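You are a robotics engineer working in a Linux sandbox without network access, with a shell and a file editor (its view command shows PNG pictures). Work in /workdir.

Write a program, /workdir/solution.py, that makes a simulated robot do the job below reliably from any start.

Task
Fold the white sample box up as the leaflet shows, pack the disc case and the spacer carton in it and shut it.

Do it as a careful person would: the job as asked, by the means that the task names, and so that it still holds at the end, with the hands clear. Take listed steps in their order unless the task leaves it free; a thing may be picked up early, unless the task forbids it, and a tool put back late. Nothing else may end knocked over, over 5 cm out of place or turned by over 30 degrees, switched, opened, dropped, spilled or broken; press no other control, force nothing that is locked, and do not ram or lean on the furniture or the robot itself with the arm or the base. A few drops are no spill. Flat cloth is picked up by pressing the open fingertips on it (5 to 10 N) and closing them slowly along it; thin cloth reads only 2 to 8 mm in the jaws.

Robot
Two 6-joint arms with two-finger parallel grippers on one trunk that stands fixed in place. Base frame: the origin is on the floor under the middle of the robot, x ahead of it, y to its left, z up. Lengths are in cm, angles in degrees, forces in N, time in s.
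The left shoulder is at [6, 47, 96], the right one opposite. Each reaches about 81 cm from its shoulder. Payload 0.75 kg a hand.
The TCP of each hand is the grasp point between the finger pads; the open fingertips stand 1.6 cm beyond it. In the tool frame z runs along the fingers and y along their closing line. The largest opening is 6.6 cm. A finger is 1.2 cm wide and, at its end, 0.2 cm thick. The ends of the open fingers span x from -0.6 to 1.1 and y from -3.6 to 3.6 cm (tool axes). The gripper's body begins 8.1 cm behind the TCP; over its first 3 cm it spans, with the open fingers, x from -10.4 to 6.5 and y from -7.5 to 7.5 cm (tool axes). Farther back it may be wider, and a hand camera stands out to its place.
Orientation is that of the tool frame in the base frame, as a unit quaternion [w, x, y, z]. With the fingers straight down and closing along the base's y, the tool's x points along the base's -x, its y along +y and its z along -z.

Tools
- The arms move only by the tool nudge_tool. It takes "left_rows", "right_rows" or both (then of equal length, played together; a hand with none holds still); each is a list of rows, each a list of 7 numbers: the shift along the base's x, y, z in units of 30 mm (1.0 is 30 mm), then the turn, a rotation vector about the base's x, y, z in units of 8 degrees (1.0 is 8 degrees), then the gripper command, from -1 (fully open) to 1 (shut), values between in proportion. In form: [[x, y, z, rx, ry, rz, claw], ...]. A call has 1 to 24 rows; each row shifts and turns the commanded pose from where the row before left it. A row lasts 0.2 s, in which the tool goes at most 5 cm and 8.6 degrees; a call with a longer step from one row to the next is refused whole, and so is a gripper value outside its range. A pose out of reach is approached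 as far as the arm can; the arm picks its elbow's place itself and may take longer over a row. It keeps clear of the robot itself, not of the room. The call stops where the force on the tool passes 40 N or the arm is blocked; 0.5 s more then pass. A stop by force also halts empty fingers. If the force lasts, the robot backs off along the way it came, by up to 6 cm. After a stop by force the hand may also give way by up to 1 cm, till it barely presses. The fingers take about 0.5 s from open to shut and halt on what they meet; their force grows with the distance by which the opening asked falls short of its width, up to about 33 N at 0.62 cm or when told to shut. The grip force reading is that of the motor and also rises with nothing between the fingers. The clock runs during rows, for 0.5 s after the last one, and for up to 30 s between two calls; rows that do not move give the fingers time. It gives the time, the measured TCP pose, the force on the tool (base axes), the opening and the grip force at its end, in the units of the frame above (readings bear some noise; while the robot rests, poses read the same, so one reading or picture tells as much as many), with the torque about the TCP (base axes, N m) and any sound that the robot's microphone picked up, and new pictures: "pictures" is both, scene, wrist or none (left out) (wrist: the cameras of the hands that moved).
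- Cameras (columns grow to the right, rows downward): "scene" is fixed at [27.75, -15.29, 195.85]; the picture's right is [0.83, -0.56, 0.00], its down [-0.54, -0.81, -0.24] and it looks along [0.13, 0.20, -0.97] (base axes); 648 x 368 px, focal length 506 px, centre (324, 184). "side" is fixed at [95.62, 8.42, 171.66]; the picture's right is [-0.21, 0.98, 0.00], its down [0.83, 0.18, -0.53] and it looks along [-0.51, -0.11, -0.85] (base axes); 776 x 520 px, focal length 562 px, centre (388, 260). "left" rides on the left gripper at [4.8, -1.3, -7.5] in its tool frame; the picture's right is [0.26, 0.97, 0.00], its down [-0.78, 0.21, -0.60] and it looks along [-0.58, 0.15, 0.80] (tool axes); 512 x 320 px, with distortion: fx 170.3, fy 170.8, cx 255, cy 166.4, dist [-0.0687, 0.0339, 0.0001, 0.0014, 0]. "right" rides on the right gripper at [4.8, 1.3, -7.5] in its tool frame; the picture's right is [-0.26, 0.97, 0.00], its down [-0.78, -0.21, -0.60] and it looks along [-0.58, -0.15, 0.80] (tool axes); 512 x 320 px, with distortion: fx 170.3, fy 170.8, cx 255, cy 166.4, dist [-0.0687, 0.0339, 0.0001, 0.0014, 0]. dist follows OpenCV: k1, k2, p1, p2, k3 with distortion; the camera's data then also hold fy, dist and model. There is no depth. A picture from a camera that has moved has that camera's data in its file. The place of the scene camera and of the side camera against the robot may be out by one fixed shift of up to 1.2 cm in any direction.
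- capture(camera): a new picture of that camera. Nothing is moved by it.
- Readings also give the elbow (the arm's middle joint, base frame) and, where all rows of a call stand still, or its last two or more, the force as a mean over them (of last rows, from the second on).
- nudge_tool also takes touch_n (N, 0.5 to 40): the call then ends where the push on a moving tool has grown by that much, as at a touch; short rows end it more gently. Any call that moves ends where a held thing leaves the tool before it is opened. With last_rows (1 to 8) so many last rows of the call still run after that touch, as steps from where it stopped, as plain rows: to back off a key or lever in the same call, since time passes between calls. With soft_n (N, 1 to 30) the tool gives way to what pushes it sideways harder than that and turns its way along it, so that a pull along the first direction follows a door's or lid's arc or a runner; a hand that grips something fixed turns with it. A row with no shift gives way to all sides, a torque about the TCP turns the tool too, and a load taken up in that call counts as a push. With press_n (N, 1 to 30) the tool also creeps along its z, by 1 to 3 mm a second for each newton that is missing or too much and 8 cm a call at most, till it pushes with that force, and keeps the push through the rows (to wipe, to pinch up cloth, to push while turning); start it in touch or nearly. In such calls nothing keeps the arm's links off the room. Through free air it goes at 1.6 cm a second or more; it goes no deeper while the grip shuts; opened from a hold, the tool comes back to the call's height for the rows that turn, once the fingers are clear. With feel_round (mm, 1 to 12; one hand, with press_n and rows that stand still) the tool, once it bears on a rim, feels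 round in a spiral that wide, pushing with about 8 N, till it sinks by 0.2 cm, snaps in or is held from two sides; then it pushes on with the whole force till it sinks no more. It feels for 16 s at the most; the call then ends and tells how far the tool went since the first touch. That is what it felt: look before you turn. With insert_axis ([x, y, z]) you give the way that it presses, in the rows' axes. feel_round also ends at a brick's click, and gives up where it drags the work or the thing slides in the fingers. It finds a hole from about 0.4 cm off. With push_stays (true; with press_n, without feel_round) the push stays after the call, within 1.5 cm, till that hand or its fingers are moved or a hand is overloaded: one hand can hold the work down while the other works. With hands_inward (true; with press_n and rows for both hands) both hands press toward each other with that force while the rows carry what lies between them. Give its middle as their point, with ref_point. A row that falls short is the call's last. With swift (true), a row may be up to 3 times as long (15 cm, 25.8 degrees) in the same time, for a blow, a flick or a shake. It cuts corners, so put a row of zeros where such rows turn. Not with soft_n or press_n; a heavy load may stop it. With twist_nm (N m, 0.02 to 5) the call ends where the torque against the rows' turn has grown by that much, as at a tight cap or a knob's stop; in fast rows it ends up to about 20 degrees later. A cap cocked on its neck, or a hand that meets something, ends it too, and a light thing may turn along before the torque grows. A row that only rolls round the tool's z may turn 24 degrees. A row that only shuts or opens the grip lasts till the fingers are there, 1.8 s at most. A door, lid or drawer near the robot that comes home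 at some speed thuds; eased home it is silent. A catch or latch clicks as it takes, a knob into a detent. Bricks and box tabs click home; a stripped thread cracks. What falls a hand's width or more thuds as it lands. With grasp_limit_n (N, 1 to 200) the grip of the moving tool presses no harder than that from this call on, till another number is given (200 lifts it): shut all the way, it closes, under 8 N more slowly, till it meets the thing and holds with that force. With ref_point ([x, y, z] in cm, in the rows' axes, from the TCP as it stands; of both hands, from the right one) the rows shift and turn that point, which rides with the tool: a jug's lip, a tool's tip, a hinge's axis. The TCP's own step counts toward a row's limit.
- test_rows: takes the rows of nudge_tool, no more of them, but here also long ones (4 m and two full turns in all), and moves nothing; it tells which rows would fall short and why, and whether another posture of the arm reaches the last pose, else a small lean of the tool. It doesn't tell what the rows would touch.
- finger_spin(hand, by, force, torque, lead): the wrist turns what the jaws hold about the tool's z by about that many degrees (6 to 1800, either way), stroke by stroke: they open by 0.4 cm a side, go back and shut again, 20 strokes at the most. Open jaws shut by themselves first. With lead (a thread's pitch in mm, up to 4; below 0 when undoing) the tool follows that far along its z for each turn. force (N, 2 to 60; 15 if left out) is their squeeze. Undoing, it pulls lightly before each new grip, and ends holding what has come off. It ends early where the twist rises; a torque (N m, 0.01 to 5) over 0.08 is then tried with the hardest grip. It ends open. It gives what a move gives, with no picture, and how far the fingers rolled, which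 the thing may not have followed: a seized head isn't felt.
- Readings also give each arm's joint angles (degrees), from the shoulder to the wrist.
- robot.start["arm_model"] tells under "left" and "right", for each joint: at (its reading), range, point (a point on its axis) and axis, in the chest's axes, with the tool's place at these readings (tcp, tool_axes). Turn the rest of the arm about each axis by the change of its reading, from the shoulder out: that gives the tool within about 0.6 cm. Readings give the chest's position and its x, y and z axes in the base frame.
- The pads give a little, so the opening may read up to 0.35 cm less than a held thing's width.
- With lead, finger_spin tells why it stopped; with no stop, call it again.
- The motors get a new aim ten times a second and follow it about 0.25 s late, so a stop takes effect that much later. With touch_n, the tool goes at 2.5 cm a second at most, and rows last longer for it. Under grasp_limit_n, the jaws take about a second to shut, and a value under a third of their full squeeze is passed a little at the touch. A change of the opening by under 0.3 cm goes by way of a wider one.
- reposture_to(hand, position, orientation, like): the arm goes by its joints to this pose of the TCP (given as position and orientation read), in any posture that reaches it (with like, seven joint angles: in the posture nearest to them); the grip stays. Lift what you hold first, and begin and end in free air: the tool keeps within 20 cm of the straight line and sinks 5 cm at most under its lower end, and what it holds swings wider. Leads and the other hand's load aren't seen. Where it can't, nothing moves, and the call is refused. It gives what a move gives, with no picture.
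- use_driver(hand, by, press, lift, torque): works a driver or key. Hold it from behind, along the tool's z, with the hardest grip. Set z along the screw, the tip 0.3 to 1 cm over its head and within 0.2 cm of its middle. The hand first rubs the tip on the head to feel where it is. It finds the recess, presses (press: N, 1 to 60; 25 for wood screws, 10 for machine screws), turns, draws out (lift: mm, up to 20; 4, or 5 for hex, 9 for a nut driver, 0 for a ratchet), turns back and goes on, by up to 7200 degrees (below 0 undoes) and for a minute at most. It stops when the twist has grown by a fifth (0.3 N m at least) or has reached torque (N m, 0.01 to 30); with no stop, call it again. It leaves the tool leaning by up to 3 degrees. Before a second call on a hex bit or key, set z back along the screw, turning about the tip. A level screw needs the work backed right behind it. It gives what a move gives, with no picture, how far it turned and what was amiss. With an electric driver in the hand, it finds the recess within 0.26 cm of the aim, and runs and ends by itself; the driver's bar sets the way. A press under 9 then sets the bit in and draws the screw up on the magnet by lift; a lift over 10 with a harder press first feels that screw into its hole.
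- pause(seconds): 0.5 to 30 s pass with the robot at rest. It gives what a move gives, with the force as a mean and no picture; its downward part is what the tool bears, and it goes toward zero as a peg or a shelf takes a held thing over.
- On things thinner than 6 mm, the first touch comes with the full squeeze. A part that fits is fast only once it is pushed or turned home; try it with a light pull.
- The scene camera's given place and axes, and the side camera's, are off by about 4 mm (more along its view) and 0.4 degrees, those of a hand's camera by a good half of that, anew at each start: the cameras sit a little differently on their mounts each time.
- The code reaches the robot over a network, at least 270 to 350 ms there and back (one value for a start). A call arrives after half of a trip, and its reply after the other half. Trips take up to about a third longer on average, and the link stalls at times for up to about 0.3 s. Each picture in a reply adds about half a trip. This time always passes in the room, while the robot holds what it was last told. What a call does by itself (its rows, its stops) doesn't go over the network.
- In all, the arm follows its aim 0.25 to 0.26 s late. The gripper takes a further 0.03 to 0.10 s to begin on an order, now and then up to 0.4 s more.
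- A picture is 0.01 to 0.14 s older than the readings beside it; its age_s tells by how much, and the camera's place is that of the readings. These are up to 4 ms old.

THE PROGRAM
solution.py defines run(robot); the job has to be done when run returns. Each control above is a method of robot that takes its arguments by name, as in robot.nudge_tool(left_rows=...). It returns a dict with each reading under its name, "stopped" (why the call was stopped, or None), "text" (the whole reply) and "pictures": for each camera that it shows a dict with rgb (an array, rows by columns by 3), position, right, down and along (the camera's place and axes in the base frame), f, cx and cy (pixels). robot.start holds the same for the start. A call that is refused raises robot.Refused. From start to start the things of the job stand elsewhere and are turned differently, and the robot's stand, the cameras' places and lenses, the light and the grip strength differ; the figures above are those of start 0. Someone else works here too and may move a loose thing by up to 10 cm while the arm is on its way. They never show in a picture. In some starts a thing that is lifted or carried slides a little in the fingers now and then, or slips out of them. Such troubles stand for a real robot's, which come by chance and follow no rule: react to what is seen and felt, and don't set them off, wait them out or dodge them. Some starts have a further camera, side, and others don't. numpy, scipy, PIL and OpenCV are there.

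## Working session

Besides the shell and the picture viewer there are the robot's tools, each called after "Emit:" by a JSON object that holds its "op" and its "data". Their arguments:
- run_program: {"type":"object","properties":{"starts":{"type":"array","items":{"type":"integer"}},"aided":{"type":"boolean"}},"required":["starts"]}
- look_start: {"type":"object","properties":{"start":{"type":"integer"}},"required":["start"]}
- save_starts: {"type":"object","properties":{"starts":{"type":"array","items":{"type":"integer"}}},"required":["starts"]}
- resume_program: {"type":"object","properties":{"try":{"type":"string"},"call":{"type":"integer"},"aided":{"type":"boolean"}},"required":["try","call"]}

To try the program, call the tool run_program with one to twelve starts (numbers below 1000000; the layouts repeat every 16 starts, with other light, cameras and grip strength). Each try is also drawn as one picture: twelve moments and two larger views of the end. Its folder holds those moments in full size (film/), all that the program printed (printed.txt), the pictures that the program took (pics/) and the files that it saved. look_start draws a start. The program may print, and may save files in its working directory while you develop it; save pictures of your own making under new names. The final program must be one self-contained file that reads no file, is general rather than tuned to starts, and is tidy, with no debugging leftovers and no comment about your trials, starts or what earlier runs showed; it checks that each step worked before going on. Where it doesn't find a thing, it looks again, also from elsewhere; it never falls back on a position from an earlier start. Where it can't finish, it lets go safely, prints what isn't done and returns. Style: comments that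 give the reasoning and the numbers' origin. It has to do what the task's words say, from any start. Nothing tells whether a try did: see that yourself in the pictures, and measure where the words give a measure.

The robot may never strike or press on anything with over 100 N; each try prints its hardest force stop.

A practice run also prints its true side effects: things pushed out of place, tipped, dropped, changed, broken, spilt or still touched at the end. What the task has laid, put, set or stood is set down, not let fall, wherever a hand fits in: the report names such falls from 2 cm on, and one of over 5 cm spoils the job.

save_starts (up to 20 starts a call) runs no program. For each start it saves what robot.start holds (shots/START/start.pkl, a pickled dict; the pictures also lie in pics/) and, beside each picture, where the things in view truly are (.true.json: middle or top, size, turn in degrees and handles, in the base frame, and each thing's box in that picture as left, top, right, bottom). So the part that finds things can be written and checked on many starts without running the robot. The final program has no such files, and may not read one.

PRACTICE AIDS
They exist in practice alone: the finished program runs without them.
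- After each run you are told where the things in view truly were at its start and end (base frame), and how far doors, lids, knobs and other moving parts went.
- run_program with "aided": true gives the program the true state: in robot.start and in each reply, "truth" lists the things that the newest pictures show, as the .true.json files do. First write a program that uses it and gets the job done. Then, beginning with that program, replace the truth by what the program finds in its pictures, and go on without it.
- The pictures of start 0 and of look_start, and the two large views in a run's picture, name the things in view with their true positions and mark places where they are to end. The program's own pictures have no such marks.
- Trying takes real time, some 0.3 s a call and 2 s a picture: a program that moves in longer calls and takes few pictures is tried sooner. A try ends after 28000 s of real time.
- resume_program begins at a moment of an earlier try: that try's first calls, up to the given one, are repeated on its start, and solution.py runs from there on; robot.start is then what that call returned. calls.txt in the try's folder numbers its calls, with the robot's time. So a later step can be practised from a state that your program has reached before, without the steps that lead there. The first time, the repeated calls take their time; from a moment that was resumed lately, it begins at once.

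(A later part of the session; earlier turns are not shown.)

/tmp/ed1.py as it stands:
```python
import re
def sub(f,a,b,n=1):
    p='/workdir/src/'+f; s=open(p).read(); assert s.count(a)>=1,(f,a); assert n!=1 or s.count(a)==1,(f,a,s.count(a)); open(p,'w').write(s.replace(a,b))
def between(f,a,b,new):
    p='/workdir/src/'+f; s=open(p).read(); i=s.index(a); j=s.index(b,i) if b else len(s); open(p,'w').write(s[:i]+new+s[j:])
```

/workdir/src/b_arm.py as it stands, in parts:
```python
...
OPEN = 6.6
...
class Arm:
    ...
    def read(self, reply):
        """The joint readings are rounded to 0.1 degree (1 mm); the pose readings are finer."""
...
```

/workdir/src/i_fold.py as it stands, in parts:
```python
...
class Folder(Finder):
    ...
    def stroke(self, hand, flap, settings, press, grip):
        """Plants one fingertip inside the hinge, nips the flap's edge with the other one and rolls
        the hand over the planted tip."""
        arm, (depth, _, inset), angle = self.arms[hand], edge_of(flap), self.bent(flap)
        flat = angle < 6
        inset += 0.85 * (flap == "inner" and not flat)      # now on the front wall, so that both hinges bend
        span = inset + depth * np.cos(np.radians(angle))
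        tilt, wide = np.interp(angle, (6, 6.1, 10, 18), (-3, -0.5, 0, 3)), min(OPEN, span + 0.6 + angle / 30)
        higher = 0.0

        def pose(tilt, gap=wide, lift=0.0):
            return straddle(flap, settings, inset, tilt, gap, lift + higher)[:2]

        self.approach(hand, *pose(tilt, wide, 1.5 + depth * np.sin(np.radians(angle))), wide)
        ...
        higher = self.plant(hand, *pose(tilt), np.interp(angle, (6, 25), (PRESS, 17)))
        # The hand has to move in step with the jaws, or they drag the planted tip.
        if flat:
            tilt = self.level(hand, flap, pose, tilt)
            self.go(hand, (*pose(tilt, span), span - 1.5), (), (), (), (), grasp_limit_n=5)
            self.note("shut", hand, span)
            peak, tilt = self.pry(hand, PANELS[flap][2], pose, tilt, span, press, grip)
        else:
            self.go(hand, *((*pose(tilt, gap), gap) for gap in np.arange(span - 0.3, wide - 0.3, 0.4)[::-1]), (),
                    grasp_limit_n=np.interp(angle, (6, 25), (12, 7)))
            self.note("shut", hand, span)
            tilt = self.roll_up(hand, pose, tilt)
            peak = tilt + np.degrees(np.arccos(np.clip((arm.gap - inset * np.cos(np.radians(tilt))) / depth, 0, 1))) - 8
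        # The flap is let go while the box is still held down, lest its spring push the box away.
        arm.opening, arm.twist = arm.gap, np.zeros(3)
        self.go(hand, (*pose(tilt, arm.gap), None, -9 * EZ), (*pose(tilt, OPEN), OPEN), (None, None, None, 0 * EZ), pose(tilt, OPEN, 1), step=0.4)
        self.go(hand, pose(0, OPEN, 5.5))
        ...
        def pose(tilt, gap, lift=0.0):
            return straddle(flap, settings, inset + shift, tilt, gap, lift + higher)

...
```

```bash
cd /workdir; dev/last 'tuck' 'tilt (1[1-9]|[234].)|shut|meas|stop|chose|roll|over' 70
```

```text
#813 chose ('left', (6.0, 0, 1))
 #835 shut 5.5 gap 5.42 g6 F [-1. 0. 26.] miss [ 0.07 -0.04 -0.06]
 #838 tilt 3.8 gap 5.38 g16 F [-0. 3. 28.] miss [ 0.07 -0.07 -0.06] tuck=8
#844 measured tuck guess 0 seen 0.1+-2.2 true 0.3; fit 1.00 64 box off [ 0.13 -0.34] -0.6
#844 chose ('left', (6.0, 0, 1))
 #857 shut 5.5 gap 5.35 g4 F [ 0. 0. 20.] miss [ 0.05 0.04 -0.05]
 #860 tilt 3.5 gap 5.29 g16 F [ 2. 3. 32.] miss [ 0.1 0.03 -0.06] tuck=8
 #864 tilt 11.5 gap 5.23 g13 F [-0. 5. 31.] miss [ 0.07 0.01 -0.07] tuck=17
 #865 tilt 13.5 gap 3.99 g0 F [ 4. -3. 15.] miss [ 0.03 -0.46 -0.2 ] tuck=3
#868 measured tuck guess 0 seen 4.0+-2.0 true 2.9; fit 1.00 64 box off [ 0.23 -0.31] -0.6
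#868 chose ('left', (6.0, 0, 1))
 #883 shut 5.5 gap 5.29 g6 F [-1. -1. 17.] miss [-0.05 0.08 -0.09] tuck=3
 #886 tilt 3.8 gap 5.25 g10 F [-1. 2. 23.] miss [-0.04 0.14 -0.08] tuck=11
 #890 tilt 11.8 gap 5.19 g10 F [ 1. 4. 22.] miss [-0.02 0.09 -0.1 ] tuck=20
 #891 tilt 13.8 gap 5.17 g10 F [ 1. 4. 25.] miss [-0.03 0.1 -0.09] tuck=23
 #892 tilt 15.8 gap 5.14 g10 F [ 2. 4. 29.] miss [ 0. 0.06 -0.1 ] tuck=25
 #893 tilt 24.0 gap 5.04 g9 F [ 1. 6. 25.] miss [-0.03 0.03 -0.08] tuck=36
 #894 tilt 32.0 gap 4.89 g9 F [ 1. 6. 25.] miss [-0.04 0.02 -0.08] tuck=45
 #895 tilt 40.0 gap 3.80 g0 F [ 3. 2. 14.] miss [-0.09 -0.27 -0.38] tuck=20
#898 measured tuck guess 15 seen 20.0+-2.5 true 19.7; fit 1.00 58 box off [ 0.26 -0.27] -0.6
#898 chose ('left', (6.0, 0, 1))
 #909 shut 5.3 gap 5.25 g8 F [-1. 4. 23.] miss [ 0.04 0.16 -0. ] tuck=20
 #910 roll 3.0 gap 5.25 g8 F [-2. 9. 26.] miss [0.04 0.76 0.06] tuck=21
 #911 roll 12.0 gap 4.98 g6 F [ 0. 1. 14.] miss [ 0.02 0.04 -0.03] tuck=31
 #912 roll 21.0 gap 4.83 g7 F [-1. 4. 24.] miss [ 0.01 0.1 -0.02] tuck=43
 #913 roll 30.0 gap 4.81 g6 F [-0. 7. 22.] miss [ 0.01 0.14 -0. ] tuck=48
 #914 roll 39.0 gap 4.05 g0 F [ 3. 2. 18.] miss [-0.08 -0.1 -0.21] tuck=23
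#917 measured tuck guess 38 seen 24.2+-2.3 true 22.8; fit 1.00 59 box off [ 0.23 -0.22] -0.5
#917 chose ('left', (6.0, 0, 1))
 #925 shut 5.1 gap 5.12 g7 F [-1. 5. 20.] miss [ 0.03 0.19 -0. ] tuck=23
 #926 roll 3.0 gap 5.12 g7 F [-3. 10. 30.] miss [0.06 0.76 0.04] tuck=24
 #927 roll 12.0 gap 5.00 g9 F [-0. 2. 20.] miss [ 0.04 0. -0.02] tuck=34
 #928 roll 21.0 gap 4.77 g7 F [ 1. 4. 15.] miss [ 0. 0.02 -0.01] tuck=46
 #929 roll 30.0 gap 4.68 g5 F [ 0. 10. 18.] miss [ 0.02 0.11 -0.02] tuck=54
 #930 roll 39.0 gap 4.49 g4 F [ 1. 8. 20.] miss [ 0. 0.09 -0.06] tuck=65
#933 measured tuck guess 32 seen 31.6+-1.7 true 30.6; fit 1.00 57 box off [-0.08 -0.27] -1.0
#933 chose ('left', (6.0, 0, 1))
 #940 shut 4.9 gap 4.75 g6 F [-2. 5. 21.] miss [ 0.01 0.19 -0. ] tuck=31
 #941 roll 3.0 gap 4.72 g5 F [-3. 13. 31.] miss [0.02 0.77 0.05] tuck=32
 #942 roll 12.0 gap 4.58 g7 F [ 0. 3. 20.] miss [-0.02 0.03 0. ] tuck=43
 #943 roll 21.0 gap 4.60 g8 F [ 0. 7. 17.] miss [0. 0.09 0.02] tuck=50
 #944 roll 30.0 gap 4.68 g6 F [-1. 9. 25.] miss [-0. 0.12 0.01] tuck=55
 #945 roll 39.0 gap 4.51 g6 F [-2. 11. 24.] miss [-0.01 0.02 -0.05] tuck=66
#948 measured tuck guess 32 seen 34.2+-1.4 true 32.9; fit 1.00 54 box off [ 0.11 -0.18] -0.5
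#948 chose ('left', (6.0, 0, 1))
 #955 shut 4.8 gap 4.64 g6 F [-1. 3. 21.] miss [-0. 0.19 0.01] tuck=33
 #956 roll 3.0 gap 4.62 g6 F [-3. 10. 31.] miss [-0.02 0.74 0.04] tuck=34
 #957 roll 12.0 gap 4.47 g7 F [ 1. 1. 18.] miss [-0.05 0.02 -0.04] tuck=45
 #958 roll 21.0 gap 4.56 g10 F [-1. 6. 20.] miss [-0.03 0.11 0.01] tuck=51
 #959 roll 30.0 gap 4.68 g6 F [-1. 7. 22.] miss [-0.02 0.11 0.03] tuck=55
 #960 roll 39.0 gap 4.51 g5 F [ 1. 9. 21.] miss [-0.04 0.02 -0.06] tuck=65
 #961 stopped in row 2 (left hand): the force on the tool passed its limit at 46 N 
#967 measured tuck guess 44 seen 32.6+-1.3 true 32.9; fit 1.02 60 box off [ 0.23 -0.39] 0.2
#967 chose ('left', (6.0, 0, 1))
 #974 shut 4.8 gap 4.81 g8 F [-0. 4. 21.] miss [ 0.01 0.16 -0.02] tuck=33
 #975 roll 3.0 gap 4.72 g5 F [-2. 9. 26.] miss [0.01 0.69 0.04] tuck=36
 #976 roll 12.0 gap 4.58 g7 F [-1. 3. 14.] miss [-0. -0.07 -0.06] tuck=47
 #977 roll 21.0 gap 4.68 g6 F [-2. 8. 18.] miss [ 0.01 0.09 -0.02] tuck=51
 #978 roll 30.0 gap 4.79 g6 F [-2. 10. 20.] miss [-0.01 0.09 -0.02] tuck=56
 #979 roll 39.0 gap 4.51 g5 F [ 5. 1. 16.] miss [ 0.27 -0.17 -0.07] tuck=67
#982 measured tuck guess 33 seen 37.3+-1.4 true 36.1; fit 0.96 54 box off [-0.34 -0.29] -0.5
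#982 chose ('left', (4.0, 0, 1))
 #991 shut 4.6 gap 4.47 g2 F [ 0. 0. 17.] miss [ 0.05 0. -0. ] tuck=42
 #992 roll 3.0 gap 3.34 g3 F [ 2. -1. 11.] miss [0.04 0.07 0.01] tuck=61
 #993 roll 3.0 gap 1.99 g3 F [ 1. -1. 7.] miss [0.02 0.14 0.01] tuck=78
 #994 roll 3.0 gap 1.32 g0 F [ 1. 1. 18.] miss [-0.01 0.25 -0.02] tuck=86
 #995 roll 40.0 gap 1.07 g0 F [ 0. 5. 20.] miss [-0.02 0.04 0.02] tuck=121
#999 measured tuck guess 66 seen 61.7+-0.6 true 62.3; fit 1.04 54 box off [ 0.3 -0.38] 0.2
#999 chose ('left', (4.0, 0, 1))
 #1006 over 142.4 gap 2.37 g0 F [-0. 6. 20.] miss [-0.18 0.11 -0.02] tuck=141
```

```bash
cd /workdir; cat > /tmp/e2.py <<'E'
exec(open('/tmp/ed1.py').read())
between('i_fold.py','        flat = angle < 6\n','        def pose(tilt, gap=wide','''        flat, overhang, higher = angle < 6, depth * np.cos(np.radians(angle)), 0.0
        if not flat:    # the farther inside, the faster the flap rises; for the inner wall both hinges now bend
            inset = np.clip(OPEN - 0.65 - overhang, inset + 0.85 * (flap == "inner"), 2.2)
        span = inset + overhang
        tilt, wide = np.interp(angle, (6, 6.1, 10, 18), (-3, -0.5, 0, 3)), min(OPEN, span + 0.6 + angle / 30)

''')
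sub('i_fold.py','np.arange(span - 0.3, wide - 0.3, 0.4)','np.arange(span - 0.7, wide - 0.3, 0.4)')
E
python3 /tmp/e2.py; dev/one runs/082_start144/state_898.pkl 1 200
```

```text
(no output)
```

```bash
cd /workdir; dev/step 066_start141 back 'back|lid|tuck|.*[wW]|.*b[eE]' 400 2>/dev/null | cut -c1-230 | head -50
```

```text
==== #1134 back
#1134 chose ('left', ('left wing', 0, 25, -1)) ('right', (([ 3. , -2. , 0.45]), ([ 0.15, -0.27, 0.95]), ([0.87, 0.5 , 0. ])))
 #1148 pinched 0.0 gap 0.23 g12 F [-0. 0. -1.] miss [-0.15 0.06 -0.29] LW=90 tuck=78 RW=96 box 39.3 -2.0 0
 #1149 lid 24.2 gap 0.23 g12 F [ 0. -1. -4.] miss [-0.16 -0. -0.09] back=12 LW=89 lid=13 tuck=78 RW=96 box 39.3 -2.0 1
 #1150 lid 53.1 gap 0.23 g12 F [ 1. 2. -6.] miss [-0.01 0.3 -0.61] back=12 LW=90 lid=40 tuck=78 RW=96 box 39.4 -2.0 3
 #1151 lid 82.0 gap 0.23 g12 F [-4. 9. -6.] miss [ 0.31 0.98 -0.59] back=12 LW=91 lid=64 tuck=73 RW=96 box 39.4 -2.2 5
 #1154 seen 10 19 0.8 gap 3.05 g0 F [ 1. -1. -0.] miss [-0.17 0.04 -0.22] back=7 LW=89 lid=23 tuck=72 RW=96 box 39.5 -2.3 0
 #1155 STOP the back wall is blocked 0.0 gap 3.05 g0 F [ 1. -3. -0.] miss [-0.16 0.05 -0.2 ] back=7 LW=89 lid=23 tuck=72 RW=96 box 39.5 -2.3 0
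 #1159 seen 4 26 0.8 gap 4.05 g0 F [-0. 1. 0.] miss [-0.14 0.04 0.21] back=7 LW=89 lid=23 tuck=72 RW=96 box 39.5 -2.3 0
 #1163 seen 9 18 0.8 gap 6.55 g0 F [-1. 0. -1.] miss [-0.15 -0.02 0.09] back=7 LW=89 lid=23 tuck=72 RW=96 box 39.5 -2.3 0
==== #1213 back
#1213 chose ('left', ('left wing', 0, 25, -1)) ('right', (([ 3. , -2. , 0.45]), ([ 0.15, -0.27, 0.95]), ([0.87, 0.5 , 0. ])))
 #1229 pinched 0.0 gap 0.23 g12 F [ 0. 1. -1.] miss [-0.06 0.22 -0.32] back=8 LW=91 lid=23 tuck=72 RW=96 box 39.4 -2.9 0
 #1230 lid 41.8 gap 0.23 g12 F [-1. 2. -3.] miss [-0.07 0.13 -0.3 ] back=20 LW=90 lid=28 tuck=72 RW=96 box 39.4 -2.9 0
 #1231 lid 61.9 gap 0.23 g12 F [-0. -0. -2.] miss [-0.03 0.04 -0.54] back=31 LW=90 lid=39 tuck=72 RW=96 box 39.4 -2.9 0
 #1232 lid 82.0 gap 0.23 g12 F [-3. 3. -4.] miss [-0.06 0.06 -0.62] back=45 LW=90 lid=46 tuck=56 RW=96 box 39.4 -2.9 0
 #1235 seen 13 4 0.6 gap 3.04 g0 F [ 0. -0. -1.] miss [-0.1 -0.15 -0.26] back=15 LW=90 lid=27 tuck=64 RW=96 box 39.4 -2.9 0
```

Emit:
{"op": "resume_program", "data": {"try": "runs/082_start144", "call": 88, "aided": true}}

```text
start 144: the program ran to its end; ended at 572 s after 187 calls; force stops 0; side effects: none; picture: runs/083_start144/film.png
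truly, at the start (base frame, cm): white sample box middle [33.7, 9.0, 74.1], turned 36.0 degrees; disc case middle [61.1, -11.1, 75.1], turned -116.0 degrees; white sample box inside top [33.6, 9.1, 74.3], turned 36.0 degrees; spacer carton middle [65.5, 12.3, 75.1], turned -20.0 degrees; white sample box left front ear middle [31.2, -7.4, 74.1], turned to -0.0 degrees (shut 90.0, open 0.0); white sample box inner wall middle [44.0, -5.1, 74.1], turned to -0.0 degrees (shut 90.0, open 0.0); white sample box wall top middle [42.3, -2.8, 74.1], turned to -0.0 degrees (shut 90.0, open 0.0); white sample box front wall middle [40.6, -0.5, 74.1], turned to -0.0 degrees (shut 90.0, open 0.0); white sample box right back ear middle [36.2, 25.3, 74.1], turned to 0.0 degrees (shut 90.0, open 0.0); white sample box back wall middle [26.7, 18.4, 74.1], turned to -0.0 degrees (shut 90.0, open 0.0); white sample box right side middle [43.1, 15.9, 74.1], turned to 0.0 degrees (shut 90.0, open 0.0); white sample box right lid wing middle [28.5, 34.0, 74.1], turned to 0.0 degrees (shut 90.0, open 0.0); white sample box left side middle [24.2, 2.0, 74.1], turned to 0.0 degrees (shut 90.0, open 0.0); white sample box lid middle [20.1, 27.5, 74.1], turned to 0.0 degrees (shut 90.0, open 0.0); white sample box right front ear middle [50.1, 6.4, 74.1], turned to -0.0 degrees (shut 90.0, open 0.0); white sample box left back ear middle [17.3, 11.5, 74.1], turned to 0.0 degrees (shut 90.0, open 0.0)
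truly, at the end (base frame, cm): white sample box middle [33.6, 9.2, 74.2], turned 37.0 degrees; disc case middle [66.8, -19.4, 75.1], turned -179.0 degrees; white sample box inside top [33.5, 9.4, 74.3], turned 37.0 degrees; spacer carton middle [65.5, 12.3, 75.1], turned -20.0 degrees; white sample box right lid wing middle [28.1, 34.3, 74.2], turned to 0.0 degrees (shut 90.0, open 0.0); leaflet middle [51.7, 46.5, 87.3], turned -38.0 degrees; white sample box lid middle [19.8, 27.6, 74.1], turned to 0.0 degrees (shut 90.0, open 0.0); white sample box lid flap middle [13.3, 36.2, 74.1], turned to -0.0 degrees (shut 90.0, open 0.0); white sample box right back ear middle [35.9, 25.6, 74.2], turned to 0.0 degrees (shut 90.0, open 0.0); white sample box back wall middle [26.5, 18.6, 74.2], turned to -0.0 degrees (shut 90.0, open 0.0); white sample box right side middle [42.9, 16.3, 74.2], turned to 0.3 degrees (shut 90.0, open 0.0); white sample box left back ear middle [17.2, 11.5, 74.2], turned to 0.0 degrees (shut 90.0, open 0.0)
truly, parts that move: white sample box left front ear turns from 90 (shut) to 0 (open) degrees: -0 at the start, -0 to -0 on the way, 0 at the end; white sample box inner wall turns from 90 (shut) to 0 (open) degrees: -0 at the start, -0 to -0 on the way, 0 at the end; white sample box wall top turns from 90 (shut) to 0 (open) degrees: -0 at the start, -0 to -0 on the way, 0 at the end; white sample box front wall turns from 90 (shut) to 0 (open) degrees: -0 at the start, -0 to -0 on the way, 0 at the end; white sample box right back ear turns from 90 (shut) to 0 (open) degrees: 0 at the start, 0 to 0 on the way, 0 at the end; white sample box back wall turns from 90 (shut) to 0 (open) degrees: -0 at the start, -0 to -0 on the way, -0 at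 the end; white sample box right side turns from 90 (shut) to 0 (open) degrees: 0 at the start, 0 to 0.3 on the way, 0.3 at the end; white sample box right lid wing turns from 90 (shut) to 0 (open) degrees: 0 at the start, 0 to 0 on the way, 0 at the end
STOP@933 STOP@958 STOP@979 STOP@1000 STOP@1021 STOP@1042 STOP@1063
FAILED #1084 the box is not to be seen
```

```bash
cd /workdir; dev/last 'tuck' 'tilt (1[1-9]|[234].)|shut|meas|stop|chose|roll|over' 30; head -3 runs/082_start144/calls.txt; sed -n '/^def lid_angles/,/^def make_roles/p' src/g_ways.py; awk '/^==== #1134/,0' runs/066_start141/out.txt | grep -v "look#" | grep "====\|STOP\|measured\|seen\|FAILED" | cut -c1-260 | head -60
```

```text
#899 chose ('left', (6.0, 0, 1))
#912 measured tuck guess 30 seen 30.0+-15.0 true -0.0; fit 0.00 19 box off [ 3.06 -5.97] -12.6
#912 chose ('left', (6.0, 0, 1))
#919 measured tuck guess 40 seen 40.0+-15.0 true -0.0; fit 0.00 17 box off [ 3.06 -5.97] -12.6
#919 chose ('left', (6.0, 0, 1))
#926 measured tuck guess 50 seen 51.5+-1.7 true -0.0; fit 0.90 60 box off [ 0.37 -0.16] -0.0
#936 measured tuck guess 51 seen 51.4+-12.0 true -0.0; fit 0.55 51 box off [2.45 2.82] -0.9
1 3.6 s reposture_to
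2 4.6 s reposture_to
3 7.0 s nudge_tool
def lid_angles(total):
    """Lifted by its far end, the lid bends mostly at the foot of the back wall."""
    return {"back": 0.85 * total, "lid": 0.15 * total}


def lid_sweep(angles, states):
    """Points of the lid and its flaps in these states of back wall and lid."""
    points = np.vstack([standing({**angles, "back": back, "lid": lid})[::2] for back, lid in states])
    return points[points[:, 2] > 7]


def lid_pinch(settings, total, lift=0.0):
    """The fingers on a wing of the lid when that has risen by total. The hand follows only part
    of the turn; the wing swivels between the pads."""
    wing, first, last, flip = settings
    M, t = fold({**lid_angles(total), wing: 90})[wing]
    R = rot(EX, first + (last - first) * total / LID_UP) @ frame(-EZ, flip * EX)
    return M @ vec(10.9 * PANELS[wing][2][0], 24.5, CARD / 2) + t + lift * M[:, 0] * PANELS[wing][2][0], R


def lift_role(angles):
    return Role([(abs(first) / 30 + abs(last - 25) / 20, s, [(*lid_pinch(s, *at), 3) for at in ((0, 5), (0, 0), (40, 0), (45, 4), (LID_UP, 0))])
                 for wing in LID_FLAPS[1:] for first in (0, -15, 15) for last in (15, 25, 35) for flip in (1, -1)
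                 for s in [(wing, first, last, flip)]], angles)


def lid_push(settings, total, back=0.0):
    """The shut fingers behind the lid when that has turned by total, or so far back from there.

    While the lid overhangs, their flank pushes its end. Then their tips slide down to 6 cm from
    its hinge, which brings the back wall upright before the wings enter, and out again."""
    x, R = settings
    M, t = fold({"back": min(total, 90), "lid": max(total - 90, 0)})["lid"]
    if total < 88:
        end = M @ vec(x, 31.6, 0) + t
        p = against(end - 3 * EZ, EY, R, end[2])[0] + back * EY
    else:
        along = np.interp(total, (90, 104, 114, 128, 143), (14, 9, 6.2, 6.2, 9.5))
        p = M @ vec(x, 14.27 + along, -back - np.abs(M[:, 2] @ R) @ (0.48, 0.24, 0)) + t
    return p, R, 0.0


def shut_role(angles):
    ways = []
    for x in (0, -4):
        for lean in (22, 32):
            for side in (0, -15):
                for yaw in (0, 90, 180, 270):
                    s = x, rot(EX, -lean) @ rot(EY, side) @ rot(EZ, -yaw) @ DOWN
                    ways.append((abs(x) / 8 + abs(side) / 15, s, [lid_push(s, *at) for at in ((LID_LOW, 2), (60, 0), (90, 0), (130, 0), (150, 0), (175, 0))]))
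    return Role(ways, angles)


def steady_role(angles):
    """The shut fingers on top of the front wall, with the gripper outside the lid's sweep."""
    ways = []
    for x in (0, -4, 4):
        for lean in (15, 25, 35):
            for side in (0, -15):
                for yaw in (90, 270):
                    R = rot(EX, lean) @ rot(EY, side) @ rot(EZ, yaw) @ DOWN
                    p = vec(x, -8.9, 5.39 + np.abs(R[2, :2]) @ (0.48, 0.24)) + 0.3 * np.sign(R[1, 0]) * R[:, 0] * [1, 1, 0]
                    ways.append((abs(x) / 8 + abs(side) / 15 + lean / 40, (p, R, 0.0), [(p + HOVER * EZ, R, 0), (p, R, 0)]))
    return Role(ways, angles, presses=True, swept=lid_sweep(angles, [(90, lid) for lid in range(-30, 60, 8)]))


def grasp_pose(settings, lift=0.0):
    """The fingers across a block that lies along x, so far off its middle toward the hand. The hand
    leans about the closing line and rolls only a little, since both pads have to reach down the
    block's sides."""
    (lean, off, roll), spin = settings
    R = rot(EZ, spin) @ rot(EX, roll) @ DOWN @ rot(EY, lean)
    return rot(EZ, spin) @ vec(off * np.sign(lean), 0, 0.75 + np.abs(R[2, :2]) @ (0.48, 1.2) + lift), R


def grasp_role(grips, angles, spot=np.zeros(3), lift=4.0, hands=HANDS):
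    return Role([(abs(grip[0]) / 15 + grip[1] / 2 + abs(grip[2]) / 6, s,
                  [(spot + p, R, OPEN) for p, R in (grasp_pose(s, lift), grasp_pose(s))])
                 for grip in grips for spin in (0, 180) for s in [(grip, spin)]], angles, hands=hands)


def rake_role(size, out):
    """The shut fingers pressed behind the face of a block that looks toward out, and drawn back by
    4.5 cm. If they reach only its top, the block follows about half of that."""
    ways = []
    for lean, toward in [(0, 0)] + [(lean, toward) for lean in (25, 38, 46) for toward in range(0, 360, 15)]:
        for yaw in (90, 270):
            R = rot(EZ, toward) @ rot(EX, lean) @ rot(EZ, yaw) @ DOWN
            edge = (out / 2 + EZ) * size
            for cost, p in ((0, against(edge - 0.5 * EZ, out, R, size[2])[0]), (5, edge - 0.9 * out + 0.48 * abs(R[2, 0]) * EZ)):
                ways.append((cost + lean / 20, (p, R, out), [(p + shift, R, 0.0) for shift in (3 * EZ, 0, -4.5 * out)]))
    return Role(ways, {})


def make_roles():
==== #1134 back
   #1154 seen 10 19 0.8 gap 3.05 g0 F [ 1. -1. -0.] miss [-0.17  0.04 -0.22] LS=91 LFE=90 LBE=87 front=90 back=7 top=77 inner=102 RS=88 LW=89 RFE=90 lid=23 RBE=84 tuck=72 RW=96 box 39.5 -2.3 0
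   #1155 STOP the back wall is blocked 0.0 gap 3.05 g0 F [ 1. -3. -0.] miss [-0.16  0.05 -0.2 ] LS=91 LFE=90 LBE=87 front=90 back=7 top=77 inner=102 RS=88 LW=89 RFE=90 lid=23 RBE=84 tuck=72 RW=96 box 39.5 -2.3 0
   #1159 seen 4 26 0.8 gap 4.05 g0 F [-0.  1.  0.] miss [-0.14  0.04  0.21] LS=91 LFE=90 LBE=87 front=90 back=7 top=77 inner=102 RS=88 LW=89 RFE=90 lid=23 RBE=84 tuck=72 RW=96 box 39.5 -2.3 0
   #1163 seen 9 18 0.8 gap 6.55 g0 F [-1.  0. -1.] miss [-0.15 -0.02  0.09] LS=91 LFE=90 LBE=87 front=90 back=7 top=77 inner=102 RS=88 LW=89 RFE=90 lid=23 RBE=84 tuck=72 RW=96 box 39.5 -2.3 0
==== #1167 left back ear
#1186 measured left back ear guess 89 seen 88.8+-0.5 true 88.2; left side guess 90 seen 89.0+-0.5 true 91.0; fit 0.90 71 box off [0.34 0.2 ] 0.2
==== #1189 right back ear
#1210 measured right back ear guess 89 seen 90.9+-1.7 true 92.0; right side guess 90 seen 89.0+-0.5 true 90.1; fit 0.80 75 box off [0.37 0.19] 0.6
==== #1213 back
   #1235 seen 13 4 0.6 gap 3.04 g0 F [ 0. -0. -1.] miss [-0.1  -0.15 -0.26] LS=91 LFE=90 LBE=88 front=90 back=15 top=76 inner=102 RS=90 LW=90 RFE=90 lid=27 RBE=92 tuck=64 RW=96 box 39.4 -2.9 0
==== #1237 disc case
   #1257 STOP the box is not where it was 0.0 gap 6.60 g0 F [-1. -1. -0.] miss [ 0.1  -0.02  0.08] LS=91 LFE=90 LBE=88 front=90 back=15 top=76 inner=102 RS=90 LW=90 RFE=90 lid=27 RBE=92 tuck=64 RW=96 box 39.4 -2.9 0
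==== #1277 disc case
   #1298 STOP the box is not where it was 1.0 gap 6.60 g0 F [0. 1. 1.] miss [0.06 0.15 0.02] LS=91 LFE=90 LBE=88 front=90 back=15 top=76 inner=102 RS=90 LW=90 RFE=90 lid=27 RBE=92 tuck=64 RW=96 box 39.4 -2.9 0
==== #1330 disc case
   #1352 STOP the box is not where it was 2.0 gap 6.60 g0 F [ 0. -0.  0.] miss [ 0.17  0.03 -0.11] LS=91 LFE=90 LBE=88 front=90 back=15 top=76 inner=102 RS=90 LW=90 RFE=90 lid=27 RBE=92 tuck=64 RW=96 box 39.4 -2.9 0
==== #1386 disc case
   #1407 STOP the box is not where it was 3.0 gap 6.60 g0 F [-0. -1. -1.] miss [ 0.25 -0.01 -0.15] LS=91 LFE=90 LBE=88 front=90 back=15 top=76 inner=102 RS=90 LW=90 RFE=90 lid=27 RBE=92 tuck=64 RW=96 box 39.4 -2.9 0
==== #1438 disc case
   #1459 STOP the box is not where it was 4.0 gap 6.60 g0 F [ 1. -0. -0.] miss [-0.03  0.02 -0.07] LS=91 LFE=90 LBE=88 front=90 back=15 top=76 inner=102 RS=90 LW=90 RFE=90 lid=27 RBE=92 tuck=64 RW=96 box 39.4 -2.9 0
==== #1490 disc case
   #1507 STOP the box is not where it was 5.0 gap 6.60 g0 F [ 0.  1. -0.] miss [-0.   -0.14  0.05] LS=91 LFE=90 LBE=88 front=90 back=15 top=76 inner=102 RS=90 LW=90 RFE=90 lid=27 RBE=92 tuck=64 RW=96 box 39.4 -2.9 0
==== #1540 disc case
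==== #1574 spacer carton
==== #1606 lid
   #1608 seen 13 29 0.8 gap 6.60 g0 F [-0. -1. -0.] miss [ 0.1  -0.14 -0.07] LS=91 LFE=90 LBE=88 front=90 back=15 top=76 inner=102 RS=90 LW=90 RFE=90 lid=27 RBE=92 tuck=64 RW=96 box 39.4 -2.9 0
   #1611 seen 13 29 0.8 gap 6.60 g0 F [-0.  0.  0.] miss [ 0.1  -0.14 -0.07] LS=91 LFE=90 LBE=88 front=90 back=15 top=76 inner=102 RS=90 LW=90 RFE=90 lid=27 RBE=92 tuck=64 RW=96 box 39.4 -2.9 0
   #1627 stopped in row 10 (left hand): the force on the tool passed its limit at 40 N (the readings are from after the stop); the commanded pose is now the measured one
   #1627 STOP stopped in row 10 (left hand): the force on the tool passed its limit at 40 N (the readings are from after the stop); the commanded pose is now the measured one 0.0 gap 0.00 g0 F [-0.  2.  1.] miss [0. 0. 0.] LS=91 LFE=90 LBE=96 front=90 back=42 
   #1633 seen 40 47 0.8 gap 1.00 g0 F [-1.  1.  0.] miss [0.12 0.36 0.06] LS=91 LFE=90 LBE=88 front=90 back=31 top=76 inner=103 RS=90 LW=89 RFE=90 lid=58 RBE=92 tuck=76 RW=96 box 39.7 -3.2 0
   #1636 seen 19 28 0.9 gap 6.57 g0 F [ 0. -0.  1.] miss [0.34 0.17 0.18] LS=91 LFE=90 LBE=88 front=90 back=15 top=76 inner=103 RS=90 LW=89 RFE=90 lid=32 RBE=92 tuck=77 RW=96 box 39.7 -3.2 0
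==== #1638 lid
   #1640 seen 19 27 0.9 gap 6.57 g0 F [ 0. -0.  1.] miss [0.34 0.17 0.18] LS=91 LFE=90 LBE=88 front=90 back=15 top=76 inner=103 RS=90 LW=89 RFE=90 lid=32 RBE=92 tuck=77 RW=96 box 39.7 -3.2 0
   #1641 seen 19 27 0.9 gap 6.57 g0 F [ 0. -0.  1.] miss [0.34 0.17 0.18] LS=91 LFE=90 LBE=88 front=90 back=15 top=76 inner=103 RS=90 LW=89 RFE=90 lid=32 RBE=92 tuck=77 RW=96 box 39.7 -3.2 0
   #1654 stopped in row 14 (left hand): the force on the tool passed its limit at 40 N (the readings are from after the stop); the commanded pose is now the measured one
   #1654 STOP stopped in row 14 (left hand): the force on the tool passed its limit at 40 N (the readings are from after the stop); the commanded pose is now the measured one 1.0 gap 0.00 g0 F [ 3. -0. -0.] miss [0. 0. 0.] LS=89 LFE=90 LBE=102 front=90 back=40
   #1660 seen 49 43 0.7 gap 1.00 g0 F [0. 1. 1.] miss [0.11 0.29 0.02] LS=89 LFE=90 LBE=88 front=90 back=31 top=76 inner=103 RS=90 LW=86 RFE=90 lid=63 RBE=92 tuck=77 RW=96 box 40.3 -3.8 0
   #1663 seen 16 36 0.8 gap 6.57 g0 F [-0.  1. -0.] miss [0.03 0.27 0.16] LS=89 LFE=90 LBE=88 front=90 back=16 top=76 inner=103 RS=90 LW=86 RFE=90 lid=36 RBE=92 tuck=79 RW=96 box 40.3 -3.8 0
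==== #1665 lid
   #1667 seen 16 36 0.8 gap 6.57 g0 F [-0.  1. -0.] miss [0.03 0.27 0.16] LS=89 LFE=90 LBE=88 front=90 back=16 top=76 inner=103 RS=90 LW=86 RFE=90 lid=36 RBE=92 tuck=79 RW=96 box 40.3 -3.8 0
   #1668 seen 16 36 0.8 gap 6.57 g0 F [-0.  1. -0.] miss [0.03 0.27 0.16] LS=89 LFE=90 LBE=88 front=90 back=16 top=76 inner=103 RS=90 LW=86 RFE=90 lid=36 RBE=92 tuck=79 RW=96 box 40.3 -3.8 0
   #1700 seen 0 0 0.0 gap 0.00 g14 F [ 2. -2.  0.] miss [ 0.24  0.47 -0.02] LS=89 LFE=90 LBE=88 front=90 back=28 top=77 inner=102 RS=90 LW=86 RFE=90 lid=55 RBE=92 tuck=78 RW=95 box 34.9 -16.3 0
FAILED #1701 limit
```

```bash
cd /workdir; ls; wc -l src/*.py; ls dev; ls runs | tail -20
```

```text
bak
dev
pics
runs
shots
solution.py
src
start0
    63 src/a_base.py
   176 src/b_arm.py
   129 src/c_box.py
   374 src/d_vision.py
   116 src/e_rig.py
   176 src/f_plan.py
   286 src/g_ways.py
   330 src/h_find.py
   423 src/i_fold.py
   262 src/j_pack.py
   109 src/k_job.py
  2444 total
a.png
b.png
ba.py
build.sh
common.py
devlib.py
dry.py
e.py
e_full.py
err.pkl
fake.py
fit.py
fit2.py
fit3.py
fit4.py
flat.py
geom.py
head.py
kin.py
last
last.sh
lib0.py
m0.png
m1.png
m2.png
mkset.py
mont.py
o.txt
one
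probe.py
ratchet.py
rect.py
rect2.py
rock.py
set062.pkl
sh
show.sh
step
stops.py
strokes.py
t1.py
t10.py
t11.py
t12.py
t13.py
t14.py
t15.py
t16.py
t17.py
t18.py
t19.py
t2.py
t20.py
t21.py
t22.py
t22.sh
t23.py
t3.py
t4.py
t5.py
t6.py
t7.py
t8.py
t9.py
tips.py
trial.py
views.pkl
vis0.py
066_start150
066_start151
066_start152
067_start145
068_start145
069_start145
070_start145
071_start145
072_start145
073_start145
074_start145
075_start145
076_start145
077_start145
078_start145
079_start145
080_start145
081_start144
082_start144
083_start144
```

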